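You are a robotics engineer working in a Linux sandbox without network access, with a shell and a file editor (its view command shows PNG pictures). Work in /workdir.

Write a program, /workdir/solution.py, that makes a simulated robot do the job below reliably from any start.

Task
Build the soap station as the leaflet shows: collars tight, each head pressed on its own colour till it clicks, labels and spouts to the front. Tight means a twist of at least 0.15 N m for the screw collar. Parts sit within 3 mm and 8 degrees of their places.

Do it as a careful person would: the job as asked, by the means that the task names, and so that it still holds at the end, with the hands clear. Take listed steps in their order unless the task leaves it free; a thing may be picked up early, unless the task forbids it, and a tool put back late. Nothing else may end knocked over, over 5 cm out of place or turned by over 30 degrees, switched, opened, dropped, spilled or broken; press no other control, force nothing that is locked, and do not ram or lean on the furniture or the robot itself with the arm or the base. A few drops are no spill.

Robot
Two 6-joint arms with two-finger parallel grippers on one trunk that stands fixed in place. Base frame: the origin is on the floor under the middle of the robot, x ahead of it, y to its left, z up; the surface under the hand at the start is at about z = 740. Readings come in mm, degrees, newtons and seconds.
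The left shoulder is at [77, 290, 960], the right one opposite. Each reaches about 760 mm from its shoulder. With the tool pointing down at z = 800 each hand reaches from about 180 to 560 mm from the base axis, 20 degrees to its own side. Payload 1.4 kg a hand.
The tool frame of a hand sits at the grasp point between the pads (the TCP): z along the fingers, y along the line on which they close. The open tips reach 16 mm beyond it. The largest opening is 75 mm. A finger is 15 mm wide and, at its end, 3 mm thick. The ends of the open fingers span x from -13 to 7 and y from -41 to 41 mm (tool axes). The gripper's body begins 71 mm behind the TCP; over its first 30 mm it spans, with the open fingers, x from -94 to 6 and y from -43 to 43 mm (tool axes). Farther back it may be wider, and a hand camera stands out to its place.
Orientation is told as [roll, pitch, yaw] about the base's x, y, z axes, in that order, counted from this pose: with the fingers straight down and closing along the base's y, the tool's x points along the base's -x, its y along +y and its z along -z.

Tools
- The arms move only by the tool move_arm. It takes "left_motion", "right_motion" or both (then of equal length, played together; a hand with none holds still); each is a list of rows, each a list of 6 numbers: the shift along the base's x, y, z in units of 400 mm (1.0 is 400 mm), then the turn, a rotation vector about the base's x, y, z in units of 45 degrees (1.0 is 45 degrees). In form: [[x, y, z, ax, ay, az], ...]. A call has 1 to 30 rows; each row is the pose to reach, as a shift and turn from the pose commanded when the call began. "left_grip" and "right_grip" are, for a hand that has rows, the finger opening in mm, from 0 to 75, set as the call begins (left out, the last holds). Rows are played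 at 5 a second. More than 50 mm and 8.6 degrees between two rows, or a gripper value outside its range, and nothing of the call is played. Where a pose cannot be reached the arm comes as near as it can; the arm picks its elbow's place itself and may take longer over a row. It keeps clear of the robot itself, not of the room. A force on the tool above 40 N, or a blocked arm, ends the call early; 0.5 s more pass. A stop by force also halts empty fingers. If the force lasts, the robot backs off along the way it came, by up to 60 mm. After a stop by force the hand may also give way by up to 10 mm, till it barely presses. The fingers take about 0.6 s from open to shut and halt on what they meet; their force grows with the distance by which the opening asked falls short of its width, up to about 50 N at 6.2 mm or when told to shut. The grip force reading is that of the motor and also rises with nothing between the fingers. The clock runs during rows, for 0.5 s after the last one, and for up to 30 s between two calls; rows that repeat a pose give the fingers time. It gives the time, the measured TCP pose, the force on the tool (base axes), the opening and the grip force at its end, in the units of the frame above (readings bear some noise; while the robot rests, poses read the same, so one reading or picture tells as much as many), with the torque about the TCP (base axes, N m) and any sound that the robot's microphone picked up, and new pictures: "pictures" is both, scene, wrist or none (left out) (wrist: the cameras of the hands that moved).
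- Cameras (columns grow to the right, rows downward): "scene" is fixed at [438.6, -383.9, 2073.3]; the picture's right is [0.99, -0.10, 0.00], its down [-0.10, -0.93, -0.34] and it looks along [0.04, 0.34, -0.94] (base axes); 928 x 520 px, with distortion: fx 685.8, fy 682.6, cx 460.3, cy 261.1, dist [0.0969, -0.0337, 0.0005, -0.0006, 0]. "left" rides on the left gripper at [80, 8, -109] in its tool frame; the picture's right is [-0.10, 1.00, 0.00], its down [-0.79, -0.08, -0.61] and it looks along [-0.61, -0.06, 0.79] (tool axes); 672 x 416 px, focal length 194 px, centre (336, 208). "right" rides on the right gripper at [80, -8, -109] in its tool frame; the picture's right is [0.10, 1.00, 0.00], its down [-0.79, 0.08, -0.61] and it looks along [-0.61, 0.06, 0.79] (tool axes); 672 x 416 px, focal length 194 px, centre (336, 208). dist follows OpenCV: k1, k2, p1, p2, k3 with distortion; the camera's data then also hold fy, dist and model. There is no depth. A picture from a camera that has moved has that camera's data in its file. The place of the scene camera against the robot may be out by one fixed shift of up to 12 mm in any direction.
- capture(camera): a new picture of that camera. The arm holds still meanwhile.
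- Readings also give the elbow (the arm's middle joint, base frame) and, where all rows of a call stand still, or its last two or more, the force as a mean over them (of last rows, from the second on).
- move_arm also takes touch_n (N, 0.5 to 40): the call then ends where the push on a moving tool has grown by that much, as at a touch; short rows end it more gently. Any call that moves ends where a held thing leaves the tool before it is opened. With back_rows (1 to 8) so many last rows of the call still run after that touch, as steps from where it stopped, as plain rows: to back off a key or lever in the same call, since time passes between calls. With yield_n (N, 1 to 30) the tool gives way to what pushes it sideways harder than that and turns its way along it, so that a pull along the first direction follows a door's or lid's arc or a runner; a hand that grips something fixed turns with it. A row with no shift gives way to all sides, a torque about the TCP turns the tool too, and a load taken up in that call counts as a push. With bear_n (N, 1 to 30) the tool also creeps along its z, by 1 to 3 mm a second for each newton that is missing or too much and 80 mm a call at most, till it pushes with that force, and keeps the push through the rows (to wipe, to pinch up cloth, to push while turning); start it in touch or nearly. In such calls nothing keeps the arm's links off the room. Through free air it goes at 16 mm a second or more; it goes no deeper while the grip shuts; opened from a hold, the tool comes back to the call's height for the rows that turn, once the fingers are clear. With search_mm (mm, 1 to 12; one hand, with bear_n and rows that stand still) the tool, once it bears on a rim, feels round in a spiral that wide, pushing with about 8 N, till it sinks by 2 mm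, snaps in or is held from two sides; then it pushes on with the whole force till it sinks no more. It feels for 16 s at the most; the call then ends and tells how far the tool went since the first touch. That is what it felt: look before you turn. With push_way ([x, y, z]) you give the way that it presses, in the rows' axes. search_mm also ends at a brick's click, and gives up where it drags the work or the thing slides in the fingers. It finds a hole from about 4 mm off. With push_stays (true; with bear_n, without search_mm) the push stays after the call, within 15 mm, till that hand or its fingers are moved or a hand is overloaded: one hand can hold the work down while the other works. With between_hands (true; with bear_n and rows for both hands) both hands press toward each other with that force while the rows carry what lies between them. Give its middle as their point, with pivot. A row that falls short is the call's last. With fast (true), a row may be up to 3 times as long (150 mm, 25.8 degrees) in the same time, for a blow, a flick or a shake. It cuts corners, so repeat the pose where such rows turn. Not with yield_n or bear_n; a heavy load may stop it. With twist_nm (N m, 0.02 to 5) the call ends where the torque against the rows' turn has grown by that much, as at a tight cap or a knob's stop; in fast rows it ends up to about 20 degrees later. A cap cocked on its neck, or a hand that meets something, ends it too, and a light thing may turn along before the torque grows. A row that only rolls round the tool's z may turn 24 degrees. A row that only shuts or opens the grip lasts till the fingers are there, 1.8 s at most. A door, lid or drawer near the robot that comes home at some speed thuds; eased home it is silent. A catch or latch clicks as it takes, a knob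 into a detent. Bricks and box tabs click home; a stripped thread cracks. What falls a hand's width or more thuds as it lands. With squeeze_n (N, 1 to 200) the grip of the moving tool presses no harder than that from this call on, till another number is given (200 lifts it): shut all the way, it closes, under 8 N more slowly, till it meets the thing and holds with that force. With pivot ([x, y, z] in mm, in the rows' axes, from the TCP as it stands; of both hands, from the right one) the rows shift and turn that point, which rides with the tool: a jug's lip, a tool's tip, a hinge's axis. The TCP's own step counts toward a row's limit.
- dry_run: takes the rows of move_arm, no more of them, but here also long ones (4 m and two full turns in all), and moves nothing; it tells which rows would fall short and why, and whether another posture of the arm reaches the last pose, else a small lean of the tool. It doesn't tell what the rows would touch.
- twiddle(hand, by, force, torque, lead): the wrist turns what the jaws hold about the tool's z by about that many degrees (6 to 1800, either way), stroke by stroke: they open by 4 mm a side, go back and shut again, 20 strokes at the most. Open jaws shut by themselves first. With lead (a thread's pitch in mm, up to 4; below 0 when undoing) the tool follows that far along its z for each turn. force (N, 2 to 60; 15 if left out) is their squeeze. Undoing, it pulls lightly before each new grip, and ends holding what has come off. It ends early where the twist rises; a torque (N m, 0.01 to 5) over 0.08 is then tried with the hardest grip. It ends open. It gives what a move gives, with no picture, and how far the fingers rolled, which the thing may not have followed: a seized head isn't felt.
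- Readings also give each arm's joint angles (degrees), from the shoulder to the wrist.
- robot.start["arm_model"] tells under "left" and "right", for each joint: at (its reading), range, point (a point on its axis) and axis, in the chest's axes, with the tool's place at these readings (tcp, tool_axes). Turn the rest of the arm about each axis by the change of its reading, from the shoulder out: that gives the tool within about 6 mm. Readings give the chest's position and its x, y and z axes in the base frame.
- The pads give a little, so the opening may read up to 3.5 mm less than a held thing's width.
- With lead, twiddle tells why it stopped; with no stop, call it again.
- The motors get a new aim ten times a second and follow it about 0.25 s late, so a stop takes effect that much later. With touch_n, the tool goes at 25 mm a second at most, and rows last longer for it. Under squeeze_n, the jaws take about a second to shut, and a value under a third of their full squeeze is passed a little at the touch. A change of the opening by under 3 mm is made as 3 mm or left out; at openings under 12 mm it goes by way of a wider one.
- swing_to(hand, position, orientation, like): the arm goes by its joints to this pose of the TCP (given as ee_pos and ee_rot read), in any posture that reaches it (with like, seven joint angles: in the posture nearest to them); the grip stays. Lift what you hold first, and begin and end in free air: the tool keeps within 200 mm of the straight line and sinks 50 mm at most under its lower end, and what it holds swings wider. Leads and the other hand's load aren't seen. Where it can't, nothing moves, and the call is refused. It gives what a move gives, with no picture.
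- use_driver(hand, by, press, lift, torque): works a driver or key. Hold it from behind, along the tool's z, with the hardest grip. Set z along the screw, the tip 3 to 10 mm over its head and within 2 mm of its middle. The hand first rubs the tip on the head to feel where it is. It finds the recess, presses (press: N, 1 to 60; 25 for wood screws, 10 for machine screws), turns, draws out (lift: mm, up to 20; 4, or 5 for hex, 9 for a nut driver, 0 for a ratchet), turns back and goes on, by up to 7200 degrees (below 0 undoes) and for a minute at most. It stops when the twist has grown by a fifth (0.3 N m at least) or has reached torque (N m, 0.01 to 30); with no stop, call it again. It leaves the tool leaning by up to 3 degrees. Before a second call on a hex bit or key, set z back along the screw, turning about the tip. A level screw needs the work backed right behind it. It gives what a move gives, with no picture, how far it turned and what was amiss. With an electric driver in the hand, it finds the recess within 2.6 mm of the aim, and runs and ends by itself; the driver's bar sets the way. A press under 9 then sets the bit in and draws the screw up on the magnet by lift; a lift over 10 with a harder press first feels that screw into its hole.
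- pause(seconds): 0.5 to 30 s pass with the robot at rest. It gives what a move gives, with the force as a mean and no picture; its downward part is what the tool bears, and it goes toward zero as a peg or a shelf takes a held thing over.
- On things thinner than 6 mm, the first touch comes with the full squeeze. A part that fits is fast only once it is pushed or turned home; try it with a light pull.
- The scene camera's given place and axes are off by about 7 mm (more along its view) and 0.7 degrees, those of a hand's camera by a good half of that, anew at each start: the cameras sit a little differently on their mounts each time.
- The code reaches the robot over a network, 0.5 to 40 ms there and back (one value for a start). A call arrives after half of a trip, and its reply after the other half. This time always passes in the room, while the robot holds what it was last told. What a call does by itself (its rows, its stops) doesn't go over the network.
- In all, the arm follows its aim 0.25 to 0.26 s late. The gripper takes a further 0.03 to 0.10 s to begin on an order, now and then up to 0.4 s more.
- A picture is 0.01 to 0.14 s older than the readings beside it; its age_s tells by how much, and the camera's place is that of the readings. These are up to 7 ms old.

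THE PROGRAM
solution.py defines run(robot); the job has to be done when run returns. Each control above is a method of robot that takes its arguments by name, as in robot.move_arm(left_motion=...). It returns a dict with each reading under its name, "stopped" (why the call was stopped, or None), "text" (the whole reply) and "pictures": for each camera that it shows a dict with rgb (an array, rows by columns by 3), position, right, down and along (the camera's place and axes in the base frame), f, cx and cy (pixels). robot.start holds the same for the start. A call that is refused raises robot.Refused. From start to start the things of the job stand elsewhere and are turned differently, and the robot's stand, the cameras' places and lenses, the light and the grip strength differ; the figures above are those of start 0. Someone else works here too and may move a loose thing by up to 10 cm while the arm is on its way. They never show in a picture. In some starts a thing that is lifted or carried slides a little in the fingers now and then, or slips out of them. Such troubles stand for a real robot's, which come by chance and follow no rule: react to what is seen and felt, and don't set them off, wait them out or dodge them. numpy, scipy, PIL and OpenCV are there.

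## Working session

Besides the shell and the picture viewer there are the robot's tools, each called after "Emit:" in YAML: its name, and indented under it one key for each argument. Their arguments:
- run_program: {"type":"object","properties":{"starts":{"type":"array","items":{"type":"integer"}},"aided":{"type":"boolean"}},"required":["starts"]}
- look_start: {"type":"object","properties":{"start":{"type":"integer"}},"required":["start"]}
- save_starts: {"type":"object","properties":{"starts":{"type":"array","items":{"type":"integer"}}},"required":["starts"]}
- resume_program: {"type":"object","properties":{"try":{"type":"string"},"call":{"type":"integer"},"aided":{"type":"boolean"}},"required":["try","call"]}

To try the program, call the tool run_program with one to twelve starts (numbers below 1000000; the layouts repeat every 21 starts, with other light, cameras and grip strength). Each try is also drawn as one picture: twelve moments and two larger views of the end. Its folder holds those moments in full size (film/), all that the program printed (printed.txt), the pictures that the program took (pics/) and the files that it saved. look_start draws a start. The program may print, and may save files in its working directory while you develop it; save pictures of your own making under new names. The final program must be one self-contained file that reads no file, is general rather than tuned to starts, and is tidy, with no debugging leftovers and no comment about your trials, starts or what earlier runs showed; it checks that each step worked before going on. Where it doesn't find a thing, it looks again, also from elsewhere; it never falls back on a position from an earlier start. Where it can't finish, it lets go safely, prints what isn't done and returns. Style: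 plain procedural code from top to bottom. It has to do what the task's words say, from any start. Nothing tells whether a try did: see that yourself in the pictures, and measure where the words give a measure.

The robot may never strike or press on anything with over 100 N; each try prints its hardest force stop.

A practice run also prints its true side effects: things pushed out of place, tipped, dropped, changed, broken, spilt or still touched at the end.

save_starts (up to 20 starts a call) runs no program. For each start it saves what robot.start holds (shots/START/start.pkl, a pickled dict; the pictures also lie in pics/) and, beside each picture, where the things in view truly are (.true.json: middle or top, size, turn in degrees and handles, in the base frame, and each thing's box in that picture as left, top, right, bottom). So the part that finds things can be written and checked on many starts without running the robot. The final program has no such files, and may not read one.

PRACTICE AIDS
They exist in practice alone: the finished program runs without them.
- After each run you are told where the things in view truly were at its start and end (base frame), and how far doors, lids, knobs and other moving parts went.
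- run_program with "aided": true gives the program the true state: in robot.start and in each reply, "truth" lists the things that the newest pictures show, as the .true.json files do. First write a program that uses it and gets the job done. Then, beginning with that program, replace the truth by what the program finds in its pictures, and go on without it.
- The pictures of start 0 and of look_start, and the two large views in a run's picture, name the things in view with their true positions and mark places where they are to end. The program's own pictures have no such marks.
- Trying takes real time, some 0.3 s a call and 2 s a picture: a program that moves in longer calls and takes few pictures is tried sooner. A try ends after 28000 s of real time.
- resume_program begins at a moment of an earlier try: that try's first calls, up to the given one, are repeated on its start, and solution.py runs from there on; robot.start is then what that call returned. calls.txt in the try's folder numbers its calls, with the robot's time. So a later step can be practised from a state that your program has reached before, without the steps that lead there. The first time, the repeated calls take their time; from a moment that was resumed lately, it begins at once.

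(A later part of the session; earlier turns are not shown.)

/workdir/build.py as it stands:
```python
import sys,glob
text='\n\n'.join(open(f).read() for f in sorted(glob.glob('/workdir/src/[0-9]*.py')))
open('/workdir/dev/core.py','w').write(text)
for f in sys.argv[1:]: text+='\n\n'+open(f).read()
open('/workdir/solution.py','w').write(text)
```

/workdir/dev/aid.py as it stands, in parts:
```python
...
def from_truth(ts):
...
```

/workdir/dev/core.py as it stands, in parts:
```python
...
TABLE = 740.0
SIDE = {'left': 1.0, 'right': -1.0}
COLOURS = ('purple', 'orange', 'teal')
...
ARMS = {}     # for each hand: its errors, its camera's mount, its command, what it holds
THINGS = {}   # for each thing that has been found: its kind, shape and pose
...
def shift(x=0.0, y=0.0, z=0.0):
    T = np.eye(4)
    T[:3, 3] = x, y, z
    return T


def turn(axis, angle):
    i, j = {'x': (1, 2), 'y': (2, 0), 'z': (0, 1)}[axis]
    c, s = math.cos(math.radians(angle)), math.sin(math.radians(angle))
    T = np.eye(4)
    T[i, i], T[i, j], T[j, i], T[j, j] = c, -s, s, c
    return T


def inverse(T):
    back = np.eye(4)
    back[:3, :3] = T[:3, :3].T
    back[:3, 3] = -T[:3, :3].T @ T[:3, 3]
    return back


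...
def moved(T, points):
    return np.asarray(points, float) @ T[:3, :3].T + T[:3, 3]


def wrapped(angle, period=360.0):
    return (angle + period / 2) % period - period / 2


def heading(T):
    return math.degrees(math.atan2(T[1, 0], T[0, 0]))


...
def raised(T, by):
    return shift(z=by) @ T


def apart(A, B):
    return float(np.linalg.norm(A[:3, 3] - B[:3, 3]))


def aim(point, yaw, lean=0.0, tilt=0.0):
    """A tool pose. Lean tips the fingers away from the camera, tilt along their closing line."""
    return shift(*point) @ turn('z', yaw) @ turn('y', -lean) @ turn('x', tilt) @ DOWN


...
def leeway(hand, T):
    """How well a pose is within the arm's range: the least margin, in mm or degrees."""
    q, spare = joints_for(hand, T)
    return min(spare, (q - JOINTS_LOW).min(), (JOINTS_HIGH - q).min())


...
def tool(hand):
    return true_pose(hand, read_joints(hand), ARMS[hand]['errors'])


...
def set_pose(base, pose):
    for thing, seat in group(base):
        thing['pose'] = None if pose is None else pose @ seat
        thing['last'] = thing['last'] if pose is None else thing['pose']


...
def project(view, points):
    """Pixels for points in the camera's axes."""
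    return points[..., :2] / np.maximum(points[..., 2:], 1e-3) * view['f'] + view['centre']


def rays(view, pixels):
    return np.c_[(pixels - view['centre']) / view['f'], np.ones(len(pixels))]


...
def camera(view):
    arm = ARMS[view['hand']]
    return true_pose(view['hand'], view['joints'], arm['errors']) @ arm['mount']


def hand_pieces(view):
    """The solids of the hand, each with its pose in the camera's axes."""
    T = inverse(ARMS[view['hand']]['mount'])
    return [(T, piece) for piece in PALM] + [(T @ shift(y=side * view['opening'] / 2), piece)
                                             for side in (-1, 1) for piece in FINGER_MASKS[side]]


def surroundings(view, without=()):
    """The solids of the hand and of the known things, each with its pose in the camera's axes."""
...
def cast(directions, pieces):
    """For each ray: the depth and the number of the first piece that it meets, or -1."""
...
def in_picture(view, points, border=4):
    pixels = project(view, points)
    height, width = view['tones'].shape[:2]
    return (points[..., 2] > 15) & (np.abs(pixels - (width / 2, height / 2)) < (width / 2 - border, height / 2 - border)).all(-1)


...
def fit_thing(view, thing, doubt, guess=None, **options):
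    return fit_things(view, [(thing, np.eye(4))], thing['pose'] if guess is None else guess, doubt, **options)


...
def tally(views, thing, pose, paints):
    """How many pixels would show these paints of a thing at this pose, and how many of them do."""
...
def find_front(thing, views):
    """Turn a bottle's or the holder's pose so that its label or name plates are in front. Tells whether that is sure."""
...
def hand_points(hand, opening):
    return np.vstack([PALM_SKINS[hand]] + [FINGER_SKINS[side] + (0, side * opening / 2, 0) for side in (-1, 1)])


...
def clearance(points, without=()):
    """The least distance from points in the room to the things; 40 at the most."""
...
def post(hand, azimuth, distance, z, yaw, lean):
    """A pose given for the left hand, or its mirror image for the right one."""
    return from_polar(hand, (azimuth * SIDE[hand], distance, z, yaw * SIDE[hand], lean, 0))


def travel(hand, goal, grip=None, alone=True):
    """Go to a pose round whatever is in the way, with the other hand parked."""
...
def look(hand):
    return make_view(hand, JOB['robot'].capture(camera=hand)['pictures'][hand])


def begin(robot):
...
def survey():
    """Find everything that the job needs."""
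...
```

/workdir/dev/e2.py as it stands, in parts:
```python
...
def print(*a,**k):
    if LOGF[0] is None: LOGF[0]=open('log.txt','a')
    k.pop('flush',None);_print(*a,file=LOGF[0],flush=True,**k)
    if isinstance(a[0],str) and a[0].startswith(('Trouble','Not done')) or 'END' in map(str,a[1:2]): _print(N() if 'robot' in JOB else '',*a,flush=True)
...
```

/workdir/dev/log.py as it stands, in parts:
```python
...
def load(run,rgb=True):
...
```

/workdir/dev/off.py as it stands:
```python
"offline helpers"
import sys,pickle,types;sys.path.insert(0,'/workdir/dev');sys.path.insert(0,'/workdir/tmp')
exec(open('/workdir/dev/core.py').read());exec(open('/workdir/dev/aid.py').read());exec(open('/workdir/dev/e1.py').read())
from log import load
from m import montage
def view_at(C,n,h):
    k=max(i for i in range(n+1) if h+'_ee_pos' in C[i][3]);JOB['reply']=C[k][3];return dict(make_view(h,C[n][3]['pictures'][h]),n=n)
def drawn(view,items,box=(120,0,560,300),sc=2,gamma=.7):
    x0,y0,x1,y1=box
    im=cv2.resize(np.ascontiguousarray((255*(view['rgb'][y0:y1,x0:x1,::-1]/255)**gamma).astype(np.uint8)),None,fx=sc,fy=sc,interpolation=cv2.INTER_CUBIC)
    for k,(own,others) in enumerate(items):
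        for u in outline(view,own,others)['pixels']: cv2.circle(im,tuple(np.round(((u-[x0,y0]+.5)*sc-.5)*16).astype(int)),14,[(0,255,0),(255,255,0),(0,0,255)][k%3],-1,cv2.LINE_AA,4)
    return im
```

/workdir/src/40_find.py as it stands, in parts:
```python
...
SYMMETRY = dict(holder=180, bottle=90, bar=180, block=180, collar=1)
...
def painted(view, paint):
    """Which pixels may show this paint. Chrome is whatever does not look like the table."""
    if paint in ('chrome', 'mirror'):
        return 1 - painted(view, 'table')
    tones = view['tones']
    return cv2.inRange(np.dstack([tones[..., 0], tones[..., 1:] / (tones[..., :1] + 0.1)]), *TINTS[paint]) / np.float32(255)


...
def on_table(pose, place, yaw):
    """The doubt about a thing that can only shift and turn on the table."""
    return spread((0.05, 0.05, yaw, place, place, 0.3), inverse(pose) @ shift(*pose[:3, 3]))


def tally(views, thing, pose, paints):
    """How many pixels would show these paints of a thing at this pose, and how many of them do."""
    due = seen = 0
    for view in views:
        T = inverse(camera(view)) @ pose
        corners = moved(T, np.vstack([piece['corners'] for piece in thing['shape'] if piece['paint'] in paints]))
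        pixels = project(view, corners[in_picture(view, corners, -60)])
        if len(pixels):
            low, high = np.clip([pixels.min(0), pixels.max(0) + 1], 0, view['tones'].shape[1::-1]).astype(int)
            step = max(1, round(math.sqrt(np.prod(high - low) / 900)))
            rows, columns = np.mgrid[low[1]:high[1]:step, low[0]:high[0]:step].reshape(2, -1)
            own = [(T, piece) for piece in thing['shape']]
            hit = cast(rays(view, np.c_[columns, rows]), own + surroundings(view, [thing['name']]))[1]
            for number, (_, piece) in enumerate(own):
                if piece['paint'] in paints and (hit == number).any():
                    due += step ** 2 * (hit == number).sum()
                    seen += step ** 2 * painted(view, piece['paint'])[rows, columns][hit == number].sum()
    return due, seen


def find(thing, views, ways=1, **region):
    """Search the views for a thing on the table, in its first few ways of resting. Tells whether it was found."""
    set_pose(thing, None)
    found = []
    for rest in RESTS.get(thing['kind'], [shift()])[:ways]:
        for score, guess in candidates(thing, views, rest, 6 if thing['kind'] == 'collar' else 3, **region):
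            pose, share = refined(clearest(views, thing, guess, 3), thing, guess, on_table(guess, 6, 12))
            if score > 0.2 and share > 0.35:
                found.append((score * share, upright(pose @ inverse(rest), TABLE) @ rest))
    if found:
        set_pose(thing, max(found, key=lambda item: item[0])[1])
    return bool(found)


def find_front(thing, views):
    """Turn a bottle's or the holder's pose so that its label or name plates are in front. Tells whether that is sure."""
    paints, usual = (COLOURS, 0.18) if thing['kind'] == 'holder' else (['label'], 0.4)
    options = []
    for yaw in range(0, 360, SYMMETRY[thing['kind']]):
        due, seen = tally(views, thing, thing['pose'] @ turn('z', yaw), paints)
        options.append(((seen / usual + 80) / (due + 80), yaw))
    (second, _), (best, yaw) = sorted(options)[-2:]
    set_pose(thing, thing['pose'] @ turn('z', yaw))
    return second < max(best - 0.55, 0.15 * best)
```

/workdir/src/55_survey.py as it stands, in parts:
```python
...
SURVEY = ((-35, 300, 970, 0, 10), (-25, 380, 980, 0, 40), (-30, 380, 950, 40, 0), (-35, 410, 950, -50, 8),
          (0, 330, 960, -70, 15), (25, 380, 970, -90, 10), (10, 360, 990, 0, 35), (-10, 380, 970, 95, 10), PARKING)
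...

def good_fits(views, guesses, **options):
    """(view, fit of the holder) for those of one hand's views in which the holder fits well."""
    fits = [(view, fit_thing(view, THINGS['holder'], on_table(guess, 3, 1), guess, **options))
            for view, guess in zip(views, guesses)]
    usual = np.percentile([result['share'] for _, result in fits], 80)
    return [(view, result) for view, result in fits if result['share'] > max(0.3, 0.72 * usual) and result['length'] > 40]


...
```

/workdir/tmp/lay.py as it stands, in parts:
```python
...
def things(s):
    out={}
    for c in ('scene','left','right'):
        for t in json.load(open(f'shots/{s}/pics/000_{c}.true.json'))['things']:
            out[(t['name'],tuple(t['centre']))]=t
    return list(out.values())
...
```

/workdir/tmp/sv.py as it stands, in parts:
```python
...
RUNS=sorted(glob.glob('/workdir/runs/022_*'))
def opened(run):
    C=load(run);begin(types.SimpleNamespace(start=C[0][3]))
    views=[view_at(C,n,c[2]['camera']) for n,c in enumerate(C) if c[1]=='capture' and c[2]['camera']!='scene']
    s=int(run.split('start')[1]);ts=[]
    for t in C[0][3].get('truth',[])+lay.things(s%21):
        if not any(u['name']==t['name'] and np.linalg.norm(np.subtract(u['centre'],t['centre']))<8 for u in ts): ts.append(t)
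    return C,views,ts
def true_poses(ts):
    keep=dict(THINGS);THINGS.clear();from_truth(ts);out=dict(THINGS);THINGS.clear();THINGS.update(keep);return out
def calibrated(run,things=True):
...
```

```bash
cd /workdir; grep -A70 push_down runs/025_start16/log.txt | grep -v " TRUE.*xx" | cut -c1-190 | tail -62
```

```text
562 push_down 
      563 z 203.4 lag [-0.1  0.2  0.2] yaw -2 F [0.3, -0.6, 2.4] Mz -0.01 op 26.0   
      564 z 200.7 lag [-0.7  0.1  0.5] yaw -2 F [0.7, -0.3, 1.3] Mz 0.02 op 26.0   
      565 z 197.4 lag [-0.6 -0.3  0.2] yaw -2 F [0.7, 0.3, 1.5] Mz -0.02 op 26.0   
      566 z 195.2 lag [-0.2 -0.4  1. ] yaw -2 F [0.6, 0.5, 2.4] Mz 0.0 op 26.0   
      567 z 192.2 lag [0.2 0.2 1. ] yaw -2 F [1.2, 0.0, 1.3] Mz -0.02 op 26.0   
      568 z 188.5 lag [ 0.4 -0.6  0.3] yaw -2 F [1.2, 0.8, 2.6] Mz -0.01 op 26.0   
      569 z 184.6 lag [-0.9 -0.2 -0.6] yaw -2 F [-3.1, 0.8, 0.5] Mz 0.02 op 26.0   
    570 TRUE pump head on holder [ 75.  -17.3] foot 164.0 yaw 0 tilt 1
        true tool [ 425.4 -270.8  184.7] read [ 426.3 -270.3  184.6] flex [-1.  -0.5  0. ] [ 0.2 -0.3  0. ] 0.48 wrist [33.1 93.5  5.5]
      571 z 182.2 lag [ 0.3 -0.3 -0. ] yaw -2 F [0.4, 0.6, 1.6] Mz -0.03 op 26.0   
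    572 TRUE pump head on holder [ 75.  -16.3] foot 162.0 yaw 0 tilt 1
        true tool [ 426.3 -270.8  182.4] read [ 427.5 -270.4  182.2] flex [-1.2 -0.4  0.2] [ 0.2 -0.3  0.1] 0.48 wrist [32.6 93.5  5.6]
      573 z 180.1 lag [ 1.7 -0.2  0.8] yaw -2 F [1.5, -0.1, 2.4] Mz 0.02 op 26.0   
    574 TRUE pump head on holder [ 75.1 -15.3] foot 159.0 yaw 0 tilt 0
        true tool [ 427.7 -270.6  180.2] read [ 428.9 -270.3  180.1] flex [-1.1 -0.3  0.1] [ 0.2 -0.4  0.1] 0.48 wrist [31.3 93.6  5.6]
      575 z 177.2 lag [1.8 0.1 0.9] yaw -2 F [2.0, 0.3, 4.0] Mz -0.02 op 26.0   
    576 TRUE pump head on holder [ 75.2 -14.3] foot 157.0 yaw 0 tilt 0
        true tool [ 427.9 -270.6  177.3] read [ 429.  -270.   177.2] flex [-1.1 -0.5  0.1] [ 0.3 -0.3 -0. ] 0.47 wrist [30.5 93.6  5.5]
      577 z 176.8 lag [3.8 0.2 3.6] yaw -2 F [-0.4, 0.1, 7.1] Mz 0.02 op 26.0   
    578 TRUE pump head on holder [ 75.3 -12.3] foot 156.0 yaw 0 tilt 1
        true tool [ 430.  -270.5  177.3] read [ 431.  -270.   176.8] flex [-1.1 -0.5  0.5] [ 0.3 -0.6  0.1] 0.49 wrist [29.6 93.6  5.6]
      579 z 176.2 lag [11.9  0.4  8.4] yaw -2 F [-0.3, 0.6, 11.7] Mz 0.03 op 26.0   
    580 TRUE pump head on holder [ 75.4 -11.3] foot 156.0 yaw 0 tilt 1
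        true tool [ 430.5 -270.4  177.4] read [ 431.4 -269.9  176.2] flex [-0.9 -0.5  1.1] [ 0.2 -0.8  0. ] 0.47 wrist [29.  93.5  5.5]
      581 z 174.7 lag [16.4  0.6 11.5] yaw -2 F [-4.4, 0.2, 13.4] Mz 0.01 op 26.0   
    582 TRUE pump head on holder [ 75.3 -12.3] foot 155.0 yaw 0 tilt 1
        true tool [ 430.1 -270.5  176.5] read [ 430.5 -269.8  174.7] flex [-0.4 -0.7  1.8] [ 0.2 -0.8  0. ] 0.48 wrist [28.6 93.5  5.5]
      583 z 172.0 lag [17.5  1.1 12.3] yaw -2 F [-1.2, -0.5, 18.6] Mz 0.01 op 26.0   
    584 TRUE pump head on holder [ 75.3 -13.3] foot 153.0 yaw 0 tilt 1
        true tool [ 429.8 -270.2  174.4] read [ 429.5 -269.4  172. ] flex [ 0.2 -0.8  2.4] [ 0.1 -0.8  0. ] 0.48 wrist [28.4 93.5  5.6]
      585 z 170.4 lag [23.2  0.7 15.3] yaw -2 F [-3.4, 0.3, 19.5] Mz 0.0 op 26.0   
    586 TRUE pump head on holder [ 75.3 -13.3] foot 153.0 yaw 0 tilt 1
        true tool [ 429.6 -270.1  174.3] read [ 429.  -269.9  170.4] flex [ 0.7 -0.2  3.9] [ 0.1 -1.1  0. ] 0.47 wrist [28.2 93.5  5.6]
      587 z 167.8 lag [23.8  1.2 16. ] yaw -2 F [-2.2, -1.2, 22.8] Mz 0.0 op 26.0   
    588 TRUE pump head on holder [ 75.3 -13.3] foot 152.0 yaw 0 tilt 1
        true tool [ 429.6 -270.1  174.1] read [ 428.5 -269.4  167.8] flex [ 1.1 -0.7  6.3] [ 0.2 -1.4 -0.1] 0.47 wrist [27.5 93.4  5.5]
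      589 z 165.3 lag [25.7  1.5 17.3] yaw -2 F [-2.0, -1.3, 25.4] Mz 0.01 op 26.0   
    590 TRUE pump head on holder [ 75.3 -13.3] foot 152.0 yaw 0 tilt 1
        true tool [ 429.6 -270.1  174.1] read [ 426.4 -269.2  165.3] flex [ 3.1 -0.9  8.8] [ 0.3 -1.9 -0.1] 0.47 wrist [27.5 93.5  5.5]
      591 z 163.7 lag [28.6  1.  19.4] yaw -2 F [-5.8, -0.1, 28.1] Mz -0.01 op 26.0  snap 
      592 z 172.9 lag [ 3.5  0.7 -0.3] yaw -2 F [-4.4, -0.1, -1.0] Mz -0.01 op 26.0   
592 release 
594 check 
    595 TRUE pump head on holder [ 75.3 -13.3] foot 152.0 yaw 0 tilt 0
    595 fit holder 11 0.5 835 [-0.  -0.1  0.1  0.1  1.   0.5]
    595 fit teal head 1 0.71 49 [-0.  -0.3  0.1  0.2  0.9 -2.3]
```

```bash
cd /workdir; cat tmp/d5.py tmp/sv.py; cat runs/023_start22/printed.txt | cut -c1-150 | head -20; ls runs/023_start22 runs/023_start22/im | head -70 | tr '\n' ' '
```

```text
exec(open('/workdir/tmp/sv.py').read())
def survey_views(): return list(VIEWS)
def views_of(point,hands=0,count=5):
    if count>0: print('   wants',count,'views of',np.round(point),hands)
    return iter([])
def make_sure_of_front(t,v):
    if not find_front(t,v): print('   unsure front',t['name'])
def search(t): print('   MISSING',t['name'])
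for run in RUNS[int(sys.argv[1])::2]:
    C,VIEWS,ts=opened(run);TR=true_poses(ts);t0=time.time()
    survey();off=TR['holder']['pose']@inverse(THINGS['holder']['pose']);out=''
    for n,t in THINGS.items():
        tr=[u['pose'] for u in TR.values() if u['kind']==t['kind']]
        if tr and t['pose'] is not None:
            P=off@t['pose'];p=min(tr,key=lambda p:apart(p,P));out+=f" {n[0]}{t['kind'][:2]}:{apart(p,P):.0f}{wrapped(heading(P)-heading(p),dict(bar=180,block=180,insert=1,collar=1).get(t['kind'],360)):+.0f}"
    print(run[-7:],round(heading(off),1),out,THINGS['leaflet']['pose'][:2,3],round(time.time()-t0),flush=True)
exec(open('/workdir/dev/off.py').read());VERBOSE[0]=False
import glob,lay
RUNS=sorted(glob.glob('/workdir/runs/022_*'))
def opened(run):
    C=load(run);begin(types.SimpleNamespace(start=C[0][3]))
    views=[view_at(C,n,c[2]['camera']) for n,c in enumerate(C) if c[1]=='capture' and c[2]['camera']!='scene']
    s=int(run.split('start')[1]);ts=[]
    for t in C[0][3].get('truth',[])+lay.things(s%21):
        if not any(u['name']==t['name'] and np.linalg.norm(np.subtract(u['centre'],t['centre']))<8 for u in ts): ts.append(t)
    return C,views,ts
def true_poses(ts):
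    keep=dict(THINGS);THINGS.clear();from_truth(ts);out=dict(THINGS);THINGS.clear();THINGS.update(keep);return out
def calibrated(run,things=True):
    C,views,ts=opened(run);L,R,T=pickle.load(open('/workdir/tmp/cal22.pkl','rb'))[run]
    ARMS['left'].update(L);ARMS['right'].update(R)
    if 'block' not in T:
        P=[T[f'insert {i}'][2] for i in (1,2,3)];d=max((a[:2,3]-b[:2,3] for a in P for b in P),key=np.linalg.norm)
        T['block']=('block',None,shift(*np.mean([p[:2,3] for p in P],0),740)@turn('z',math.degrees(math.atan2(d[1],d[0]))))
    for n,(k,c,p) in T.items():
        if things or n=='holder': add_thing(n,k,p,c)
    return views,T
0 survey 
Not done: the front of the teal bottle can't be seen
54 END 104 s; fitted 0
runs/023_start22: calls.pkl calls.txt film film.png im pics printed.txt solution.py  runs/023_start22/im: 000_left.png 000_right.png 000_scene.png 002_left.png 004_left.png 006_left.png 008_left.png 010_left.png 012_left.png 014_left.png 016_left.png 018_left.png 020_right.png 022_right.png 024_right.png 026_right.png 028_right.png 030_right.png 032_right.png 034_right.png 036_right.png 038_right.png 040_right.png 043_left.png 045_left.png 047_left.png 049_left.png 051_left.png 053_left.png 
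```

```bash
cd /workdir; cat dev/m.py; cat > tmp/d6.py <<'E'
exec(open('/workdir/tmp/sv.py').read())
C,V,ts=opened('/workdir/runs/023_start22')
def survey_views(): return list(V[:18])
extra=iter(V[18:])
def views_of(point,hands=0,count=5):
    for i in range(max(count,0)):
        v=next(extra,None)
        if v is None: return
        print('extra',v['n'],np.round(point));yield v
def make_sure_of_front(t,v):
    print(t['name'],find_front(t,v),t['pose'][:3,3],heading(t['pose']))
    if t['name']=='teal bottle':
        ims=[]
        for view in V:
            tl=[tally([view],t,t['pose']@turn('z',y),['label']) for y in (0,90,180,270)]
            if sum(d for d,s in tl)>30:
                print(view['n'],np.array(tl).T.tolist())
                u=project(view,moved(inverse(camera(view)),moved(t['pose'],(0,0,55)))).astype(int)
                x0,y0=max(0,u[0]-50),max(0,u[1]-50);T=inverse(camera(view))@t['pose']
                im=drawn(view,[([(T,p) for p in t['shape'][:3]],hand_pieces(view))],(x0,y0,x0+100,y0+100),3)
                im=cv2.copyMakeBorder(im,0,300-im.shape[0],0,300-im.shape[1],0);cv2.putText(im,str(view['n']),(5,20),0,.7,(0,0,255),2);ims.append(im)
        ims+=[ims[0]*0]*(-len(ims)%5);cv2.imwrite('/workdir/tmp/o.png',np.vstack([np.hstack(ims[i:i+5]) for i in range(0,len(ims),5)]))
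survey()
E
python tmp/d6.py
```

```text
#!/usr/bin/env python3
"montage: m.py out cols scale files..."
import sys,cv2,numpy as np,os
def montage(ims,cols,out,scale=1,labels=None):
    ims=[cv2.resize(i,None,fx=scale,fy=scale,interpolation=cv2.INTER_CUBIC if scale>1 else cv2.INTER_AREA) if scale!=1 else i.copy() for i in ims]
    H=max(i.shape[0] for i in ims);W=max(i.shape[1] for i in ims)
    rows=-(-len(ims)//cols);M=np.zeros((rows*H,cols*W,3),np.uint8)
    for k,i in enumerate(ims):
        if labels: cv2.putText(i,str(labels[k]),(4,18),0,.55,(0,0,255),2)
        M[k//cols*H:k//cols*H+i.shape[0],k%cols*W:k%cols*W+i.shape[1]]=i
    cv2.imwrite(out,M)
if __name__=='__main__':
    f=sys.argv[4:]
    montage([cv2.imread(x) for x in f],int(sys.argv[2]),sys.argv[1],float(sys.argv[3]),[os.path.basename(x)[:-4] for x in f])
def plot(series,title,xr,yr,size=(420,300)):
    W,H=size;im=np.full((H,W,3),255,np.uint8)
    P=lambda x,y:(int((x-xr[0])/(xr[1]-xr[0])*W),int(H-(y-yr[0])/(yr[1]-yr[0])*H))
    for k in np.linspace(*yr,9): cv2.line(im,P(xr[0],k),P(xr[1],k),(220,220,220));cv2.putText(im,f'{k:.2f}',P(xr[0],k),0,.35,(0,0,0))
    for k in np.linspace(*xr,9): cv2.line(im,P(k,yr[0]),P(k,yr[1]),(220,220,220));cv2.putText(im,f'{k:.1f}',(P(k,0)[0],H-3),0,.35,(0,0,0))
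    for xs,ys,c in series:
        for x,y in zip(xs,ys): cv2.circle(im,P(x,y),2,c,-1)
    cv2.putText(im,title,(60,18),0,.5,(0,0,0));cv2.rectangle(im,(0,0),(W-1,H-1),(0,0,0));return im
extra 38 [441.  97. 780.]
extra 40 [441.  97. 780.]
holder True [440.7  96.8 740. ] -93.40736353185339
purple bottle True [330.7 322.1 740. ] 107.962490823898
orange bottle True [628.2 588.9 740. ] -46.6032026601597
teal bottle False [631.8 296.8 740. ] -179.49981690748425
2 [[0.0, 592.0, 112.0, 0.0], [0.0, 0.0, 31.0, 0.0]]
4 [[0.0, 1071.0, 181.0, 0.0], [0.0, 0.0, 26.0, 0.0]]
10 [[236.0, 598.0, 0.0, 0.0], [89.0, 0.0, 0.0, 0.0]]
12 [[0.0, 180.0, 0.0, 0.0], [0.0, 0.0, 0.0, 0.0]]
14 [[37.0, 459.0, 0.0, 0.0], [37.0, 0.0, 0.0, 0.0]]
16 [[0.0, 322.0, 278.0, 0.0], [0.0, 0.0, 3.0, 0.0]]
18 [[57.0, 307.0, 0.0, 0.0], [31.0, 0.0, 0.0, 0.0]]
20 [[0.0, 40.0, 126.0, 0.0], [0.0, 0.0, 8.0, 0.0]]
22 [[0.0, 132.0, 190.0, 0.0], [0.0, 0.0, 5.0, 0.0]]
24 [[0.0, 422.0, 483.0, 0.0], [0.0, 0.0, 3.0, 0.0]]
28 [[0.0, 43.0, 114.0, 0.0], [0.0, 0.0, 6.0, 0.0]]
38 [[0.0, 131.0, 308.0, 0.0], [0.0, 0.0, 35.0, 0.0]]
40 [[0.0, 309.0, 135.0, 0.0], [0.0, 0.0, 1.0, 0.0]]
43 [[308.0, 1055.0, 0.0, 0.0], [118.0, 0.0, 0.0, 0.0]]
45 [[0.0, 510.0, 924.0, 0.0], [0.0, 0.0, 383.0, 0.0]]
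47 [[0.0, 1063.0, 221.0, 0.0], [0.0, 0.0, 11.0, 0.0]]
49 [[1001.0, 418.0, 0.0, 0.0], [79.0, 0.0, 0.0, 0.0]]
51 [[610.0, 676.0, 0.0, 0.0], [86.0, 0.0, 0.0, 0.0]]
53 [[3.0, 1017.0, 0.0, 0.0], [3.0, 0.0, 0.0, 0.0]]
```

View /workdir/tmp/o.png

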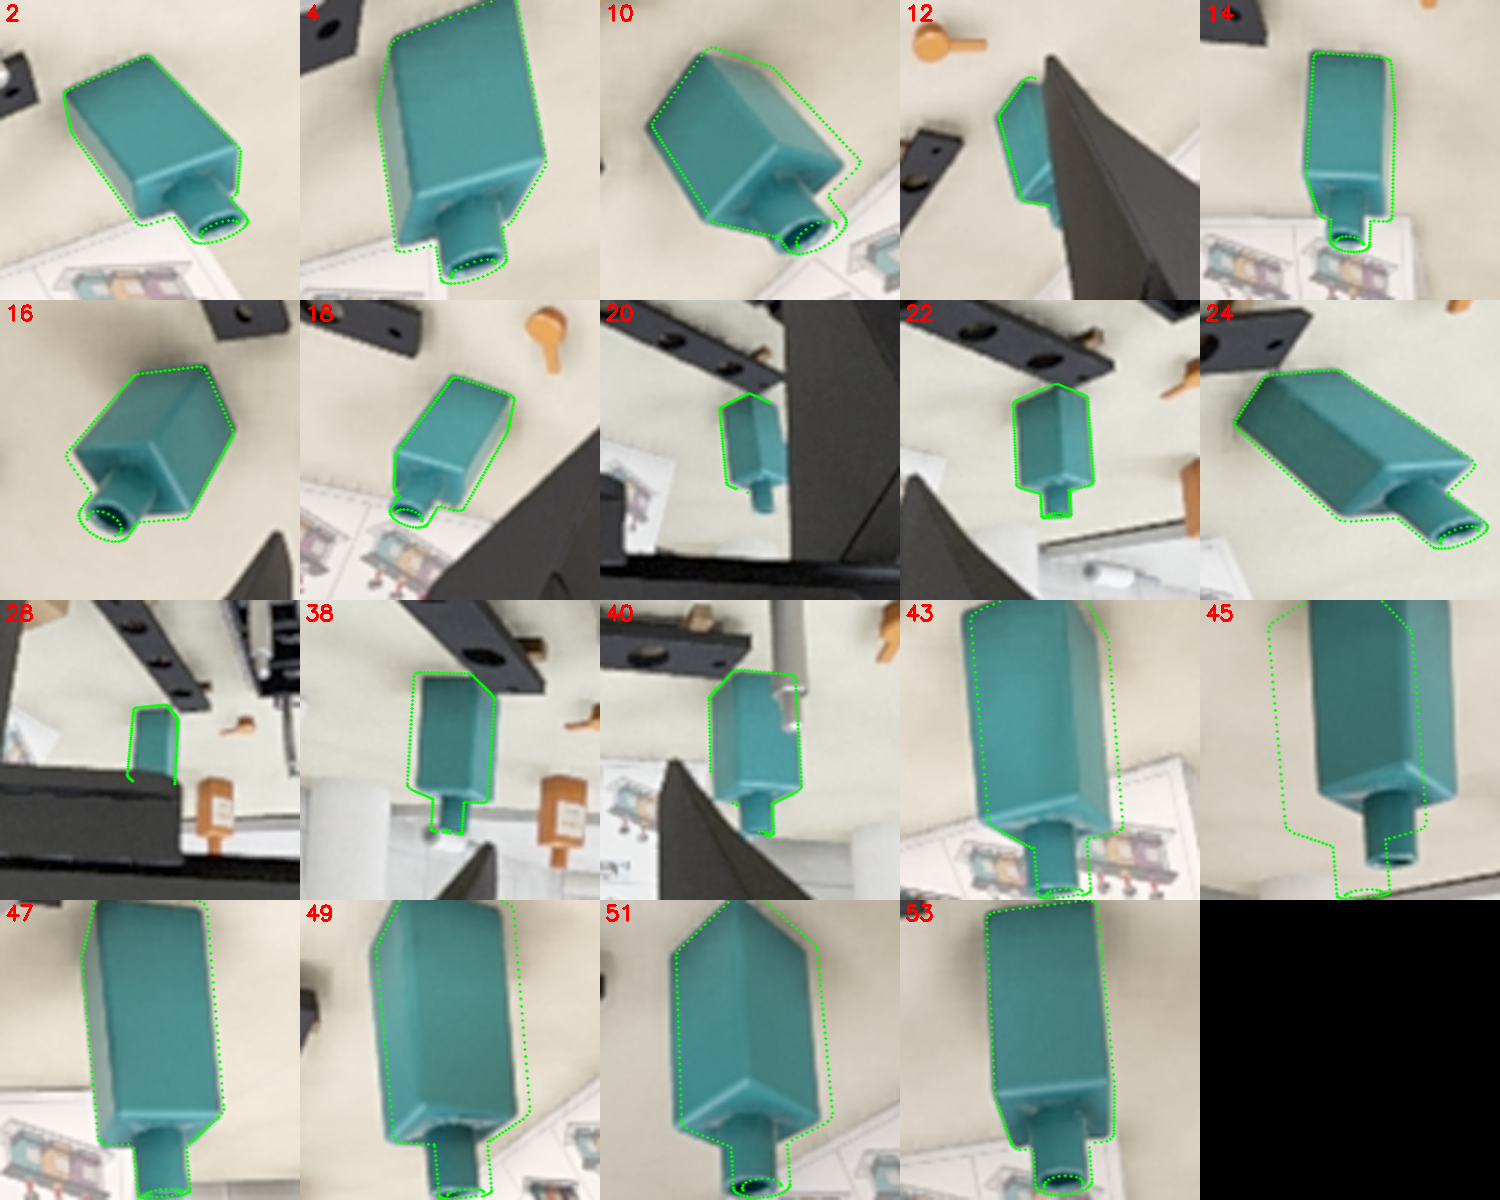

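```bash
cd /workdir; python - <<'E'
s=open('src/40_find.py').read()
a=s.index('def tally(');b=s.index('def find(thing')
s=s[:a]+s[b:]
a=s.index('def find_front(')
s=s[:a]+'''def tally(view, thing, T, paints):
    """How many pixels would show these paints on a thing's front, for a pose in the camera's axes, and how many do."""
    corners = np.vstack([piece['corners'] for piece in thing['shape'] if piece['paint'] in paints])
    sight = inverse(T)[:3, 3] - corners.mean(0)
    pixels = project(view, moved(T, corners)[in_picture(view, moved(T, corners), -60)])
    counts = np.zeros(2)
    if len(pixels) and -sight[1] > 0.3 * np.linalg.norm(sight):
        low, high = np.clip([pixels.min(0), pixels.max(0) + 1], 0, view['tones'].shape[1::-1]).astype(int)
        step = max(1, round(math.sqrt(np.prod(high - low) / 900)))
        rows, columns = np.mgrid[low[1]:high[1]:step, low[0]:high[0]:step].reshape(2, -1)
        own = [(T, piece) for piece in thing['shape']]
        hit = cast(rays(view, np.c_[columns, rows]), own + surroundings(view, [thing['name']]))[1]
        for number, piece in enumerate(thing['shape']):
            if piece['paint'] in paints:
                shown = painted(view, piece['paint'])[rows, columns][hit == number]
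                counts += step ** 2 * np.array([len(shown), shown.sum()])
    return counts


def front_votes(thing, views):
    """For each turn that leaves a bottle's or the holder's outline as it is: how much speaks for it."""
    paints, par = (COLOURS, 0.15) if thing['kind'] == 'holder' else (['label'], 0.2)
    votes = dict.fromkeys(range(0, 360, SYMMETRY[thing['kind']]), 0.0)
    for view in views:
        result = fit_thing(view, thing, on_table(thing['pose'], 1, 1), slide=15, sway=(0.5, 3))
        for yaw in votes if result['share'] > 0.3 else ():
            due, seen = tally(view, thing, result['in_camera'] @ turn('z', yaw), paints)
            votes[yaw] += (seen / par - due) / (due + 150)
    return votes


def find_front(thing, views):
    """Turn a bottle's or the holder's pose so that its label or name plates are in front. Tells whether that is sure."""
    votes = front_votes(thing, views)
    second, best = sorted(votes, key=votes.get)[-2:]
    set_pose(thing, thing['pose'] @ turn('z', best))
    return votes[best] > votes[second] + 0.9
'''
open('src/40_find.py','w').write(s)
E
python build.py; cat > tmp/d6.py <<'E'
exec(open('/workdir/tmp/sv.py').read())
for run in RUNS[int(sys.argv[1])::2]:
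    views,T=calibrated(run);C,_,ts=opened(run);TR=true_poses(ts);views,T=calibrated(run)
    for n,t in list(THINGS.items()):
        if t['kind'] in('holder','bottle'):
            t['pose']=t['pose']@turn('z',90*round(wrapped(heading(TR[n]['pose'])-heading(t['pose']))/90));t0=time.time()
            tot=np.zeros((4,2))
            _t=tally
            def tally(view,thing,T,p):
                c=_t(view,thing,T,p);L.append(c);return c
            L=[];v=front_votes(t,views);tally=_t;L=np.array(L).reshape(-1,len(v),2).sum(0)
            print(run[-7:],n[:6],np.array(list(v.values())),'ratio',np.array2string(L[:,1]/(L[:,0]+1e-6),precision=2),L[:,0].astype(int),round(time.time()-t0,1),flush=True)
E
export OMP_NUM_THREADS=1; python tmp/d6.py 0 > tmp/a.txt & python tmp/d6.py 1 > tmp/b.txt; wait; cat tmp/a.txt tmp/b.txt
```

```text
start42 holder [12.  -3.7] ratio [0.61 0.  ] [4052 2025] 1.2
start42 purple [ 5.  -2.9  0.  -2.4] ratio [0.96 0.   0.   0.  ] [ 612 1641    0 1121] 0.3
start42 orange [ 8.2  0.  -0.7 -6.2] ratio [0.82 0.   0.   0.  ] [1441    0  352 4484] 0.3
start42 teal b [15.5 -2.5 -0.7 -1.3] ratio [0.92 0.02 0.   0.  ] [3234 1316  283  627] 0.3
start45 holder [ 0. -4.] ratio [0. 0.] [   0 2598] 1.1
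start45 purple [29.2 -2.6  0.  -1. ] ratio [0.99 0.   0.   0.03] [3920  985    0  357] 0.4
start45 orange [ 0.  -0.2 -6.4 -4.6] ratio [0.   0.03 0.   0.  ] [   0   38 3433 2626] 0.4
start45 teal b [ 0.  -0.8 -0.9 -2.3] ratio [0. 0. 0. 0.] [   0  510 1077 1594] 0.2
start49 holder [10.6  0. ] ratio [0.44 0.  ] [3712    0] 1.1
start49 purple [ 7.4 -5.1 -0.5  0. ] ratio [0.99 0.   0.   0.  ] [1084 2965  172    0] 0.3
start49 orange [ 0.  -0.6 -7.7 -2.7] ratio [0. 0. 0. 0.] [   0  231 4012 1254] 0.4
start49 teal b [ 8.5 -3.4  0.   0. ] ratio [0.97 0.   0.   0.  ] [1438 2825    0    0] 0.2
start56 holder [ 0.  -4.4] ratio [0. 0.] [   0 3147] 1.1
start56 purple [ 2.5 -1.3 -3.9 -2.9] ratio [1. 0. 0. 0.] [ 250  530 2750 1593] 0.3
start56 orange [ 0.  -1.2 -3.9  0. ] ratio [0. 0. 0. 0.] [   0  934 2067    0] 0.2
start56 teal b [ 0.  -0.7 -6.2 -2.5] ratio [0. 0. 0. 0.] [   0  342 5901 1139] 0.3
start59 holder [18.  0.] ratio [0.58 0.  ] [4268    0] 1.2
start59 purple [ 2.4 -4.9  0.  -0.7] ratio [1. 0. 0. 0.] [ 229 3354    0  428] 0.3
start59 orange [ 0.   0.  -3.4 -2.3] ratio [0. 0. 0. 0.] [   0    0 2153 1055] 0.2
start59 teal b [ 4.9  0.  -0.8 -6.3] ratio [0.66 0.   0.   0.  ] [ 693    0  494 3762] 0.3
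start61 holder [13.2 -2.3] ratio [0.64 0.  ] [2722 1579] 1.0
start61 purple [10.2 -3.3 -0.6 -0.6] ratio [0.94 0.   0.   0.  ] [1984 1758  253  277] 0.3
start61 orange [ 0.  -0.7 -2.4 -5.2] ratio [0. 0. 0. 0.] [   0  289 2021 3824] 0.3
start61 teal b [ 0.  -1.2 -3.9 -1.2] ratio [0.   0.   0.   0.01] [   0  510 3423  349] 0.3
start44 holder [ 0.  -6.5] ratio [0. 0.] [   0 3931] 1.2
start44 purple [ 0.   0.  -4.1 -5.3] ratio [0. 0. 0. 0.] [   0    0 2269 2576] 0.4
start44 orange [ 0.  -4.8 -4.2  0. ] ratio [0. 0. 0. 0.] [   0 1788 1970    0] 0.4
start44 teal b [ 0.  -1.3 -4.5  0. ] ratio [0. 0. 0. 0.] [   0  717 3696    0] 0.3
start47 holder [26.1  0. ] ratio [0.62 0.  ] [5406    0] 1.3
start47 purple [20.   0.   0.  -3.8] ratio [0.94 0.   0.   0.  ] [4168    0    0 3591] 0.3
start47 orange [ 1.5 -2.4  0.  -1.9] ratio [0.54 0.   0.   0.  ] [ 911 1796    0 2617] 0.2
start47 teal b [ 9.5  0.   0.  -6.6] ratio [0.88 0.   0.   0.  ] [ 893    0    0 3368] 0.4
start51 holder [2.6 0. ] ratio [0.4 0. ] [1207    0] 0.8
start51 purple [12.6  0.  -5.4 -7. ] ratio [0.86 0.   0.   0.  ] [1885    0 3674 4036] 0.5
start51 orange [ 0.  -0.5 -3.8 -5.5] ratio [0. 0. 0. 0.] [   0  178 2760 3546] 0.3
start51 teal b [12.7  0.  -0.5 -5.1] ratio [0.95 0.   0.   0.  ] [1590    0  126 3476] 0.4
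start58 holder [4.8 0. ] ratio [0.61 0.  ] [1129    0] 1.0
start58 purple [30.2 -3.5  0.  -1.8] ratio [0.93 0.   0.   0.01] [4738 1585    0  591] 0.5
start58 orange [ 2.1 -2.1 -2.9 -1.6] ratio [0.86 0.   0.   0.  ] [ 256 1201 1855 1633] 0.3
start58 teal b [12.   0.  -3.7 -8.8] ratio [0.78 0.   0.   0.  ] [1935    0 2227 4985] 0.5
start60 holder [18.7 -0.4] ratio [0.67 0.  ] [3109  113] 1.2
start60 purple [ 4.3 -2.8 -2.1 -1.2] ratio [1. 0. 0. 0.] [ 479 1922 1362  451] 0.3
start60 orange [18.6 -0.7  0.  -3. ] ratio [0.86 0.   0.   0.  ] [3969  155    0 1983] 0.3
start60 teal b [14.9  0.  -2.1 -3.6] ratio [0.92 0.   0.   0.  ] [2643    0 1474 2616] 0.4
```

```bash
cd /workdir; cat tmp/pl.py; python - <<'E'
s=open('src/55_survey.py').read()
a=s.index('def views_of(');b=s.index('def good_fits')
s=s[:a]+'''def vantages(point, hands):
    """(hand, tool pose, camera's place) for the views that can be had of a point."""
    options = []
    for hand, yaw, lean, aside in itertools.product(hands, range(0, 360, 20), (0, -20, 20, 40, 55), (0, -150, 150)):
        T = aim(point, yaw, lean) @ shift(-20, aside, -170 + abs(aside) / 2)
        T = raised(T, max(0, TABLE + 165 - T[2, 3]))
        if leeway(hand, T) > 8 and clearance(moved(T, hand_points(hand, 75))) > 25:
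            options.append((hand, T, (T @ ARMS[hand]['mount'])[:3, 3]))
    return options


def views_of(point, hands=tuple(SIDE), count=5, side=None):
    """New views of a point, each from as far as can be from those before; with a side, only from that direction."""
    options, eyes = vantages(point, hands), []
    if side is not None:
        options = [item for item in options if (item[2] - point) @ side > 0.45 * math.dist(item[2], point) + 20]
    for _ in range(min(count, len(options))):
        hand, T, eye = options.pop(int(np.argmax([
            min((math.dist(eye, other) for other in eyes), default=0) - apart(T, tool(hand)) / 4 for hand, T, eye in options])))
        eyes.append(eye)
        travel(hand, T, 75)
        yield look(hand)


'''+s[b:]
open('src/55_survey.py','w').write(s)
E
python build.py; cat > tmp/d7.py <<'E'
exec(open('/workdir/tmp/sv.py').read())
C=load(RUNS[0])
for s in range(21):
    begin(types.SimpleNamespace(start=C[0][3]));from_truth(lay.things(s));out=f'{s}: '
    for n,t in THINGS.items():
        if t['kind'] in('bottle','holder'):
            p=moved(t['pose'],(0,0,50));E=np.array([e for _,_,e in vantages(p,SIDE)]+[(post(h,*q)@ARMS[h]['mount'])[:3,3] for h in SIDE for q in SURVEY])
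            best=[]
            for yaw in range(0,360,SYMMETRY[t['kind']]):
                side=-(t['pose']@turn('z',yaw))[:3,1];d=E-p-24*side;best.append(np.max(d@side/np.linalg.norm(d,axis=1)))
            ok=best[0]>.42 or min(best[1:])>.42
            out+=f"{n[:2]} {np.array2string(np.array(best),precision=2)}{'' if ok else '!!!'} "
    print(out)
E
python tmp/d7.py
```

```text
exec(open('/workdir/tmp/sv.py').read())
def setup(s):
    st=pickle.load(open(f'/workdir/shots/{s}/start.pkl','rb'));begin(types.SimpleNamespace(start=st))
    ts=[]
    for t in lay.things(s)+(lay.things(s+21) if s+21<40 else [])+[t for r in RUNS if int(r.split('start')[1])%21==s for t in load(r,False)[0][3]['truth']]:
        if not any(u['name']==t['name'] and np.linalg.norm(np.subtract(u['centre'],t['centre']))<8 for u in ts): ts.append(t)
    from_truth(ts);P=[THINGS[f'insert {i}']['pose'] for i in (1,2,3) if f'insert {i}' in THINGS]
    if 'block' not in THINGS:
        d=max((a[:2,3]-b[:2,3] for a in P for b in P),key=np.linalg.norm);add_thing('block','block',shift(*np.mean([p[:2,3] for p in P],0),740)@turn('z',math.degrees(math.atan2(d[1],d[0]))))
    add_thing('rest','rest',upright(THINGS['bar']['pose'],TABLE));JOB['places']=[t['pose'][:2,3] for t in THINGS.values() if t['kind']!='stand']
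    L={0:(776,190,-52),2:(792,52,-80),3:(756,-124,-84),5:(776,92,-88),7:(772,40,-96),9:(724,-48,-88),14:(784,228,-100),16:(696,-272,-92),17:(784,172,-84),18:(706,212,-44),19:(680,276,-40)}
    if s in L: add_thing('leaflet','leaflet',shift(*L[s][:2],740)@turn('z',L[s][2]))
if __name__=='__main__':
  for s in (range(int(sys.argv[1]),21,2) if len(sys.argv)<3 else map(int,sys.argv[2:])):
    setup(s);H=THINGS['holder'];t0=time.time();out=''
    order=sorted(range(3),key=lambda i:-np.linalg.norm(moved(H['pose'],((i-1)*PITCH,0,0))[:2]))
    steps=[(COLOURS[i]+' bottle',i) for i in order]+[('bar',1)]+[(f'{k} {n+1}',i) for k in('insert','collar') for n,i in enumerate(order)]+[(COLOURS[i]+' head',i) for i in order]
    for name,i in steps:
        if name not in THINGS: out+=' ?';continue
        th=THINGS[name];seat=shift((i-1)*PITCH,0,SEATS[th['kind']])
        for k in range(3):
            p=plan_carry(th,H['pose']@seat)
            if p is None: out+=f' {name}:NONE';break
            a=as_polar(p['hand'],p['goal']@p['grip']['pose'])
            out+=f" {th['kind'][:2]}{p['hand'][0].upper()}{'*RELAY' if p.get('relay') else ''}{'n' if p['grip']['width']==24 else ''}:{p['cost']:.0f}/{a[4]:.0f}"+(f"t{a[5]:.0f}" if abs(a[5])>1 else '')
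            if not p.get('relay'): seat=inverse(H['pose'])@p['goal'];break
            set_pose(th,p['goal'])
        set_seat(th,H,seat)
    print(s,out,round(time.time()-t0),'s',flush=True)
0: ho [0.9 0.9] pu [0.83 0.89 0.47 0.89] or [ 0.87 -0.02  0.9   0.91] te [0.84 0.62 0.79 0.9 ] 
1: ho [0.77 0.41] pu [0.68 0.89 0.71 0.92] or [ 0.9   0.53 -0.38  0.81] te [-0.3   0.79  0.9   0.91] 
2: ho [0.41 0.82] pu [0.25 0.59 0.9  0.93] or [ 0.64  0.9   0.93 -0.22] te [0.53 0.9  0.95 0.56] 
3: ho [0.61 0.85] pu [ 0.9   0.93 -0.06  0.83] or [0.07 0.72 0.91 0.92] te [0.56 0.84 0.82 0.89] 
4: ho [0.75 0.41] pu [0.1  0.9  0.9  0.67] or [0.9  0.72 0.23 0.91] te [0.96 0.42 0.85 0.88] 
5: ho [0.9  0.24] pu [0.96 0.18 0.12 0.9 ] or [0.69 0.9  0.47 0.91] te [ 0.87 -0.4   0.76  0.9 ] 
6: ho [0.81 0.53] pu [0.89 0.36 0.89 0.81] or [ 0.71 -0.39  0.84  0.89] te [ 0.9   0.93 -0.07  0.89] 
7: ho [0.85 0.49] pu [ 0.81  0.89  0.59 -0.44] or [-0.34  0.77  0.91  0.89] te [0.91 0.96 0.04 0.74] 
8: ho [0.85 0.49] pu [ 0.9  -0.32  0.46  0.9 ] or [0.68 0.24 0.91 0.9 ] te [0.89 0.75 0.94 0.38] 
9: ho [0.75 0.62] pu [0.87 0.38 0.9  0.91] or [0.12 0.75 0.9  0.94] te [0.91 0.26 0.83 0.9 ] 
10: ho [0.82 0.12] pu [0.88 0.76 0.9  0.85] or [ 0.92 -0.09  0.8   0.9 ] te [0.2  0.08 0.89 0.95]!!! 
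11: ho [0.8  0.25] pu [0.48 0.91 0.9  0.45] or [ 0.9   0.9   0.78 -0.13] te [ 0.9   0.79 -0.13  0.89] 
12: ho [0.86 0.12] pu [0.19 0.91 0.89 0.67] or [0.69 0.9  0.74 0.9 ] te [0.74 0.91 0.75 0.91] 
13: ho [0.81 0.53] pu [ 0.36  0.9   0.93 -0.21]!!! or [0.95 0.09 0.47 0.91] te [0.89 0.89 0.93 0.33] 
14: ho [0.41 0.76] pu [0.68 0.9  0.84 0.78] or [-0.2   0.89  0.9   0.51] te [-0.35  0.82  0.89  0.89] 
15: ho [0.82 0.37] pu [-0.28  0.88  0.91  0.88] or [ 0.9   0.87 -0.4   0.83] te [0.9  0.79 0.89 0.89] 
16: ho [0.76 0.42] pu [ 0.91  0.86 -0.36  0.74] or [0.61 0.78 0.86 0.9 ] te [0.88 0.35 0.89 0.91] 
17: ho [0.82 0.11] pu [0.78 0.93 0.61 0.9 ] or [-0.21  0.47  0.91  0.95] te [ 0.84 -0.16  0.86  0.9 ] 
18: ho [0.9  0.69] pu [0.67 0.89 0.9  0.67] or [0.9  0.57 0.52 0.9 ] te [0.9  0.68 0.9  0.82] 
19: ho [0.82 0.89] pu [0.76 0.86 0.68 0.89] or [0.46 0.89 0.83 0.93] te [0.41 0.9  0.91 0.7 ] 
20: ho [0.84 0.26] pu [0.69 0.9  0.61 0.9 ] or [ 0.92 -0.21  0.84  0.9 ] te [0.86 0.87 0.96 0.53] 
```

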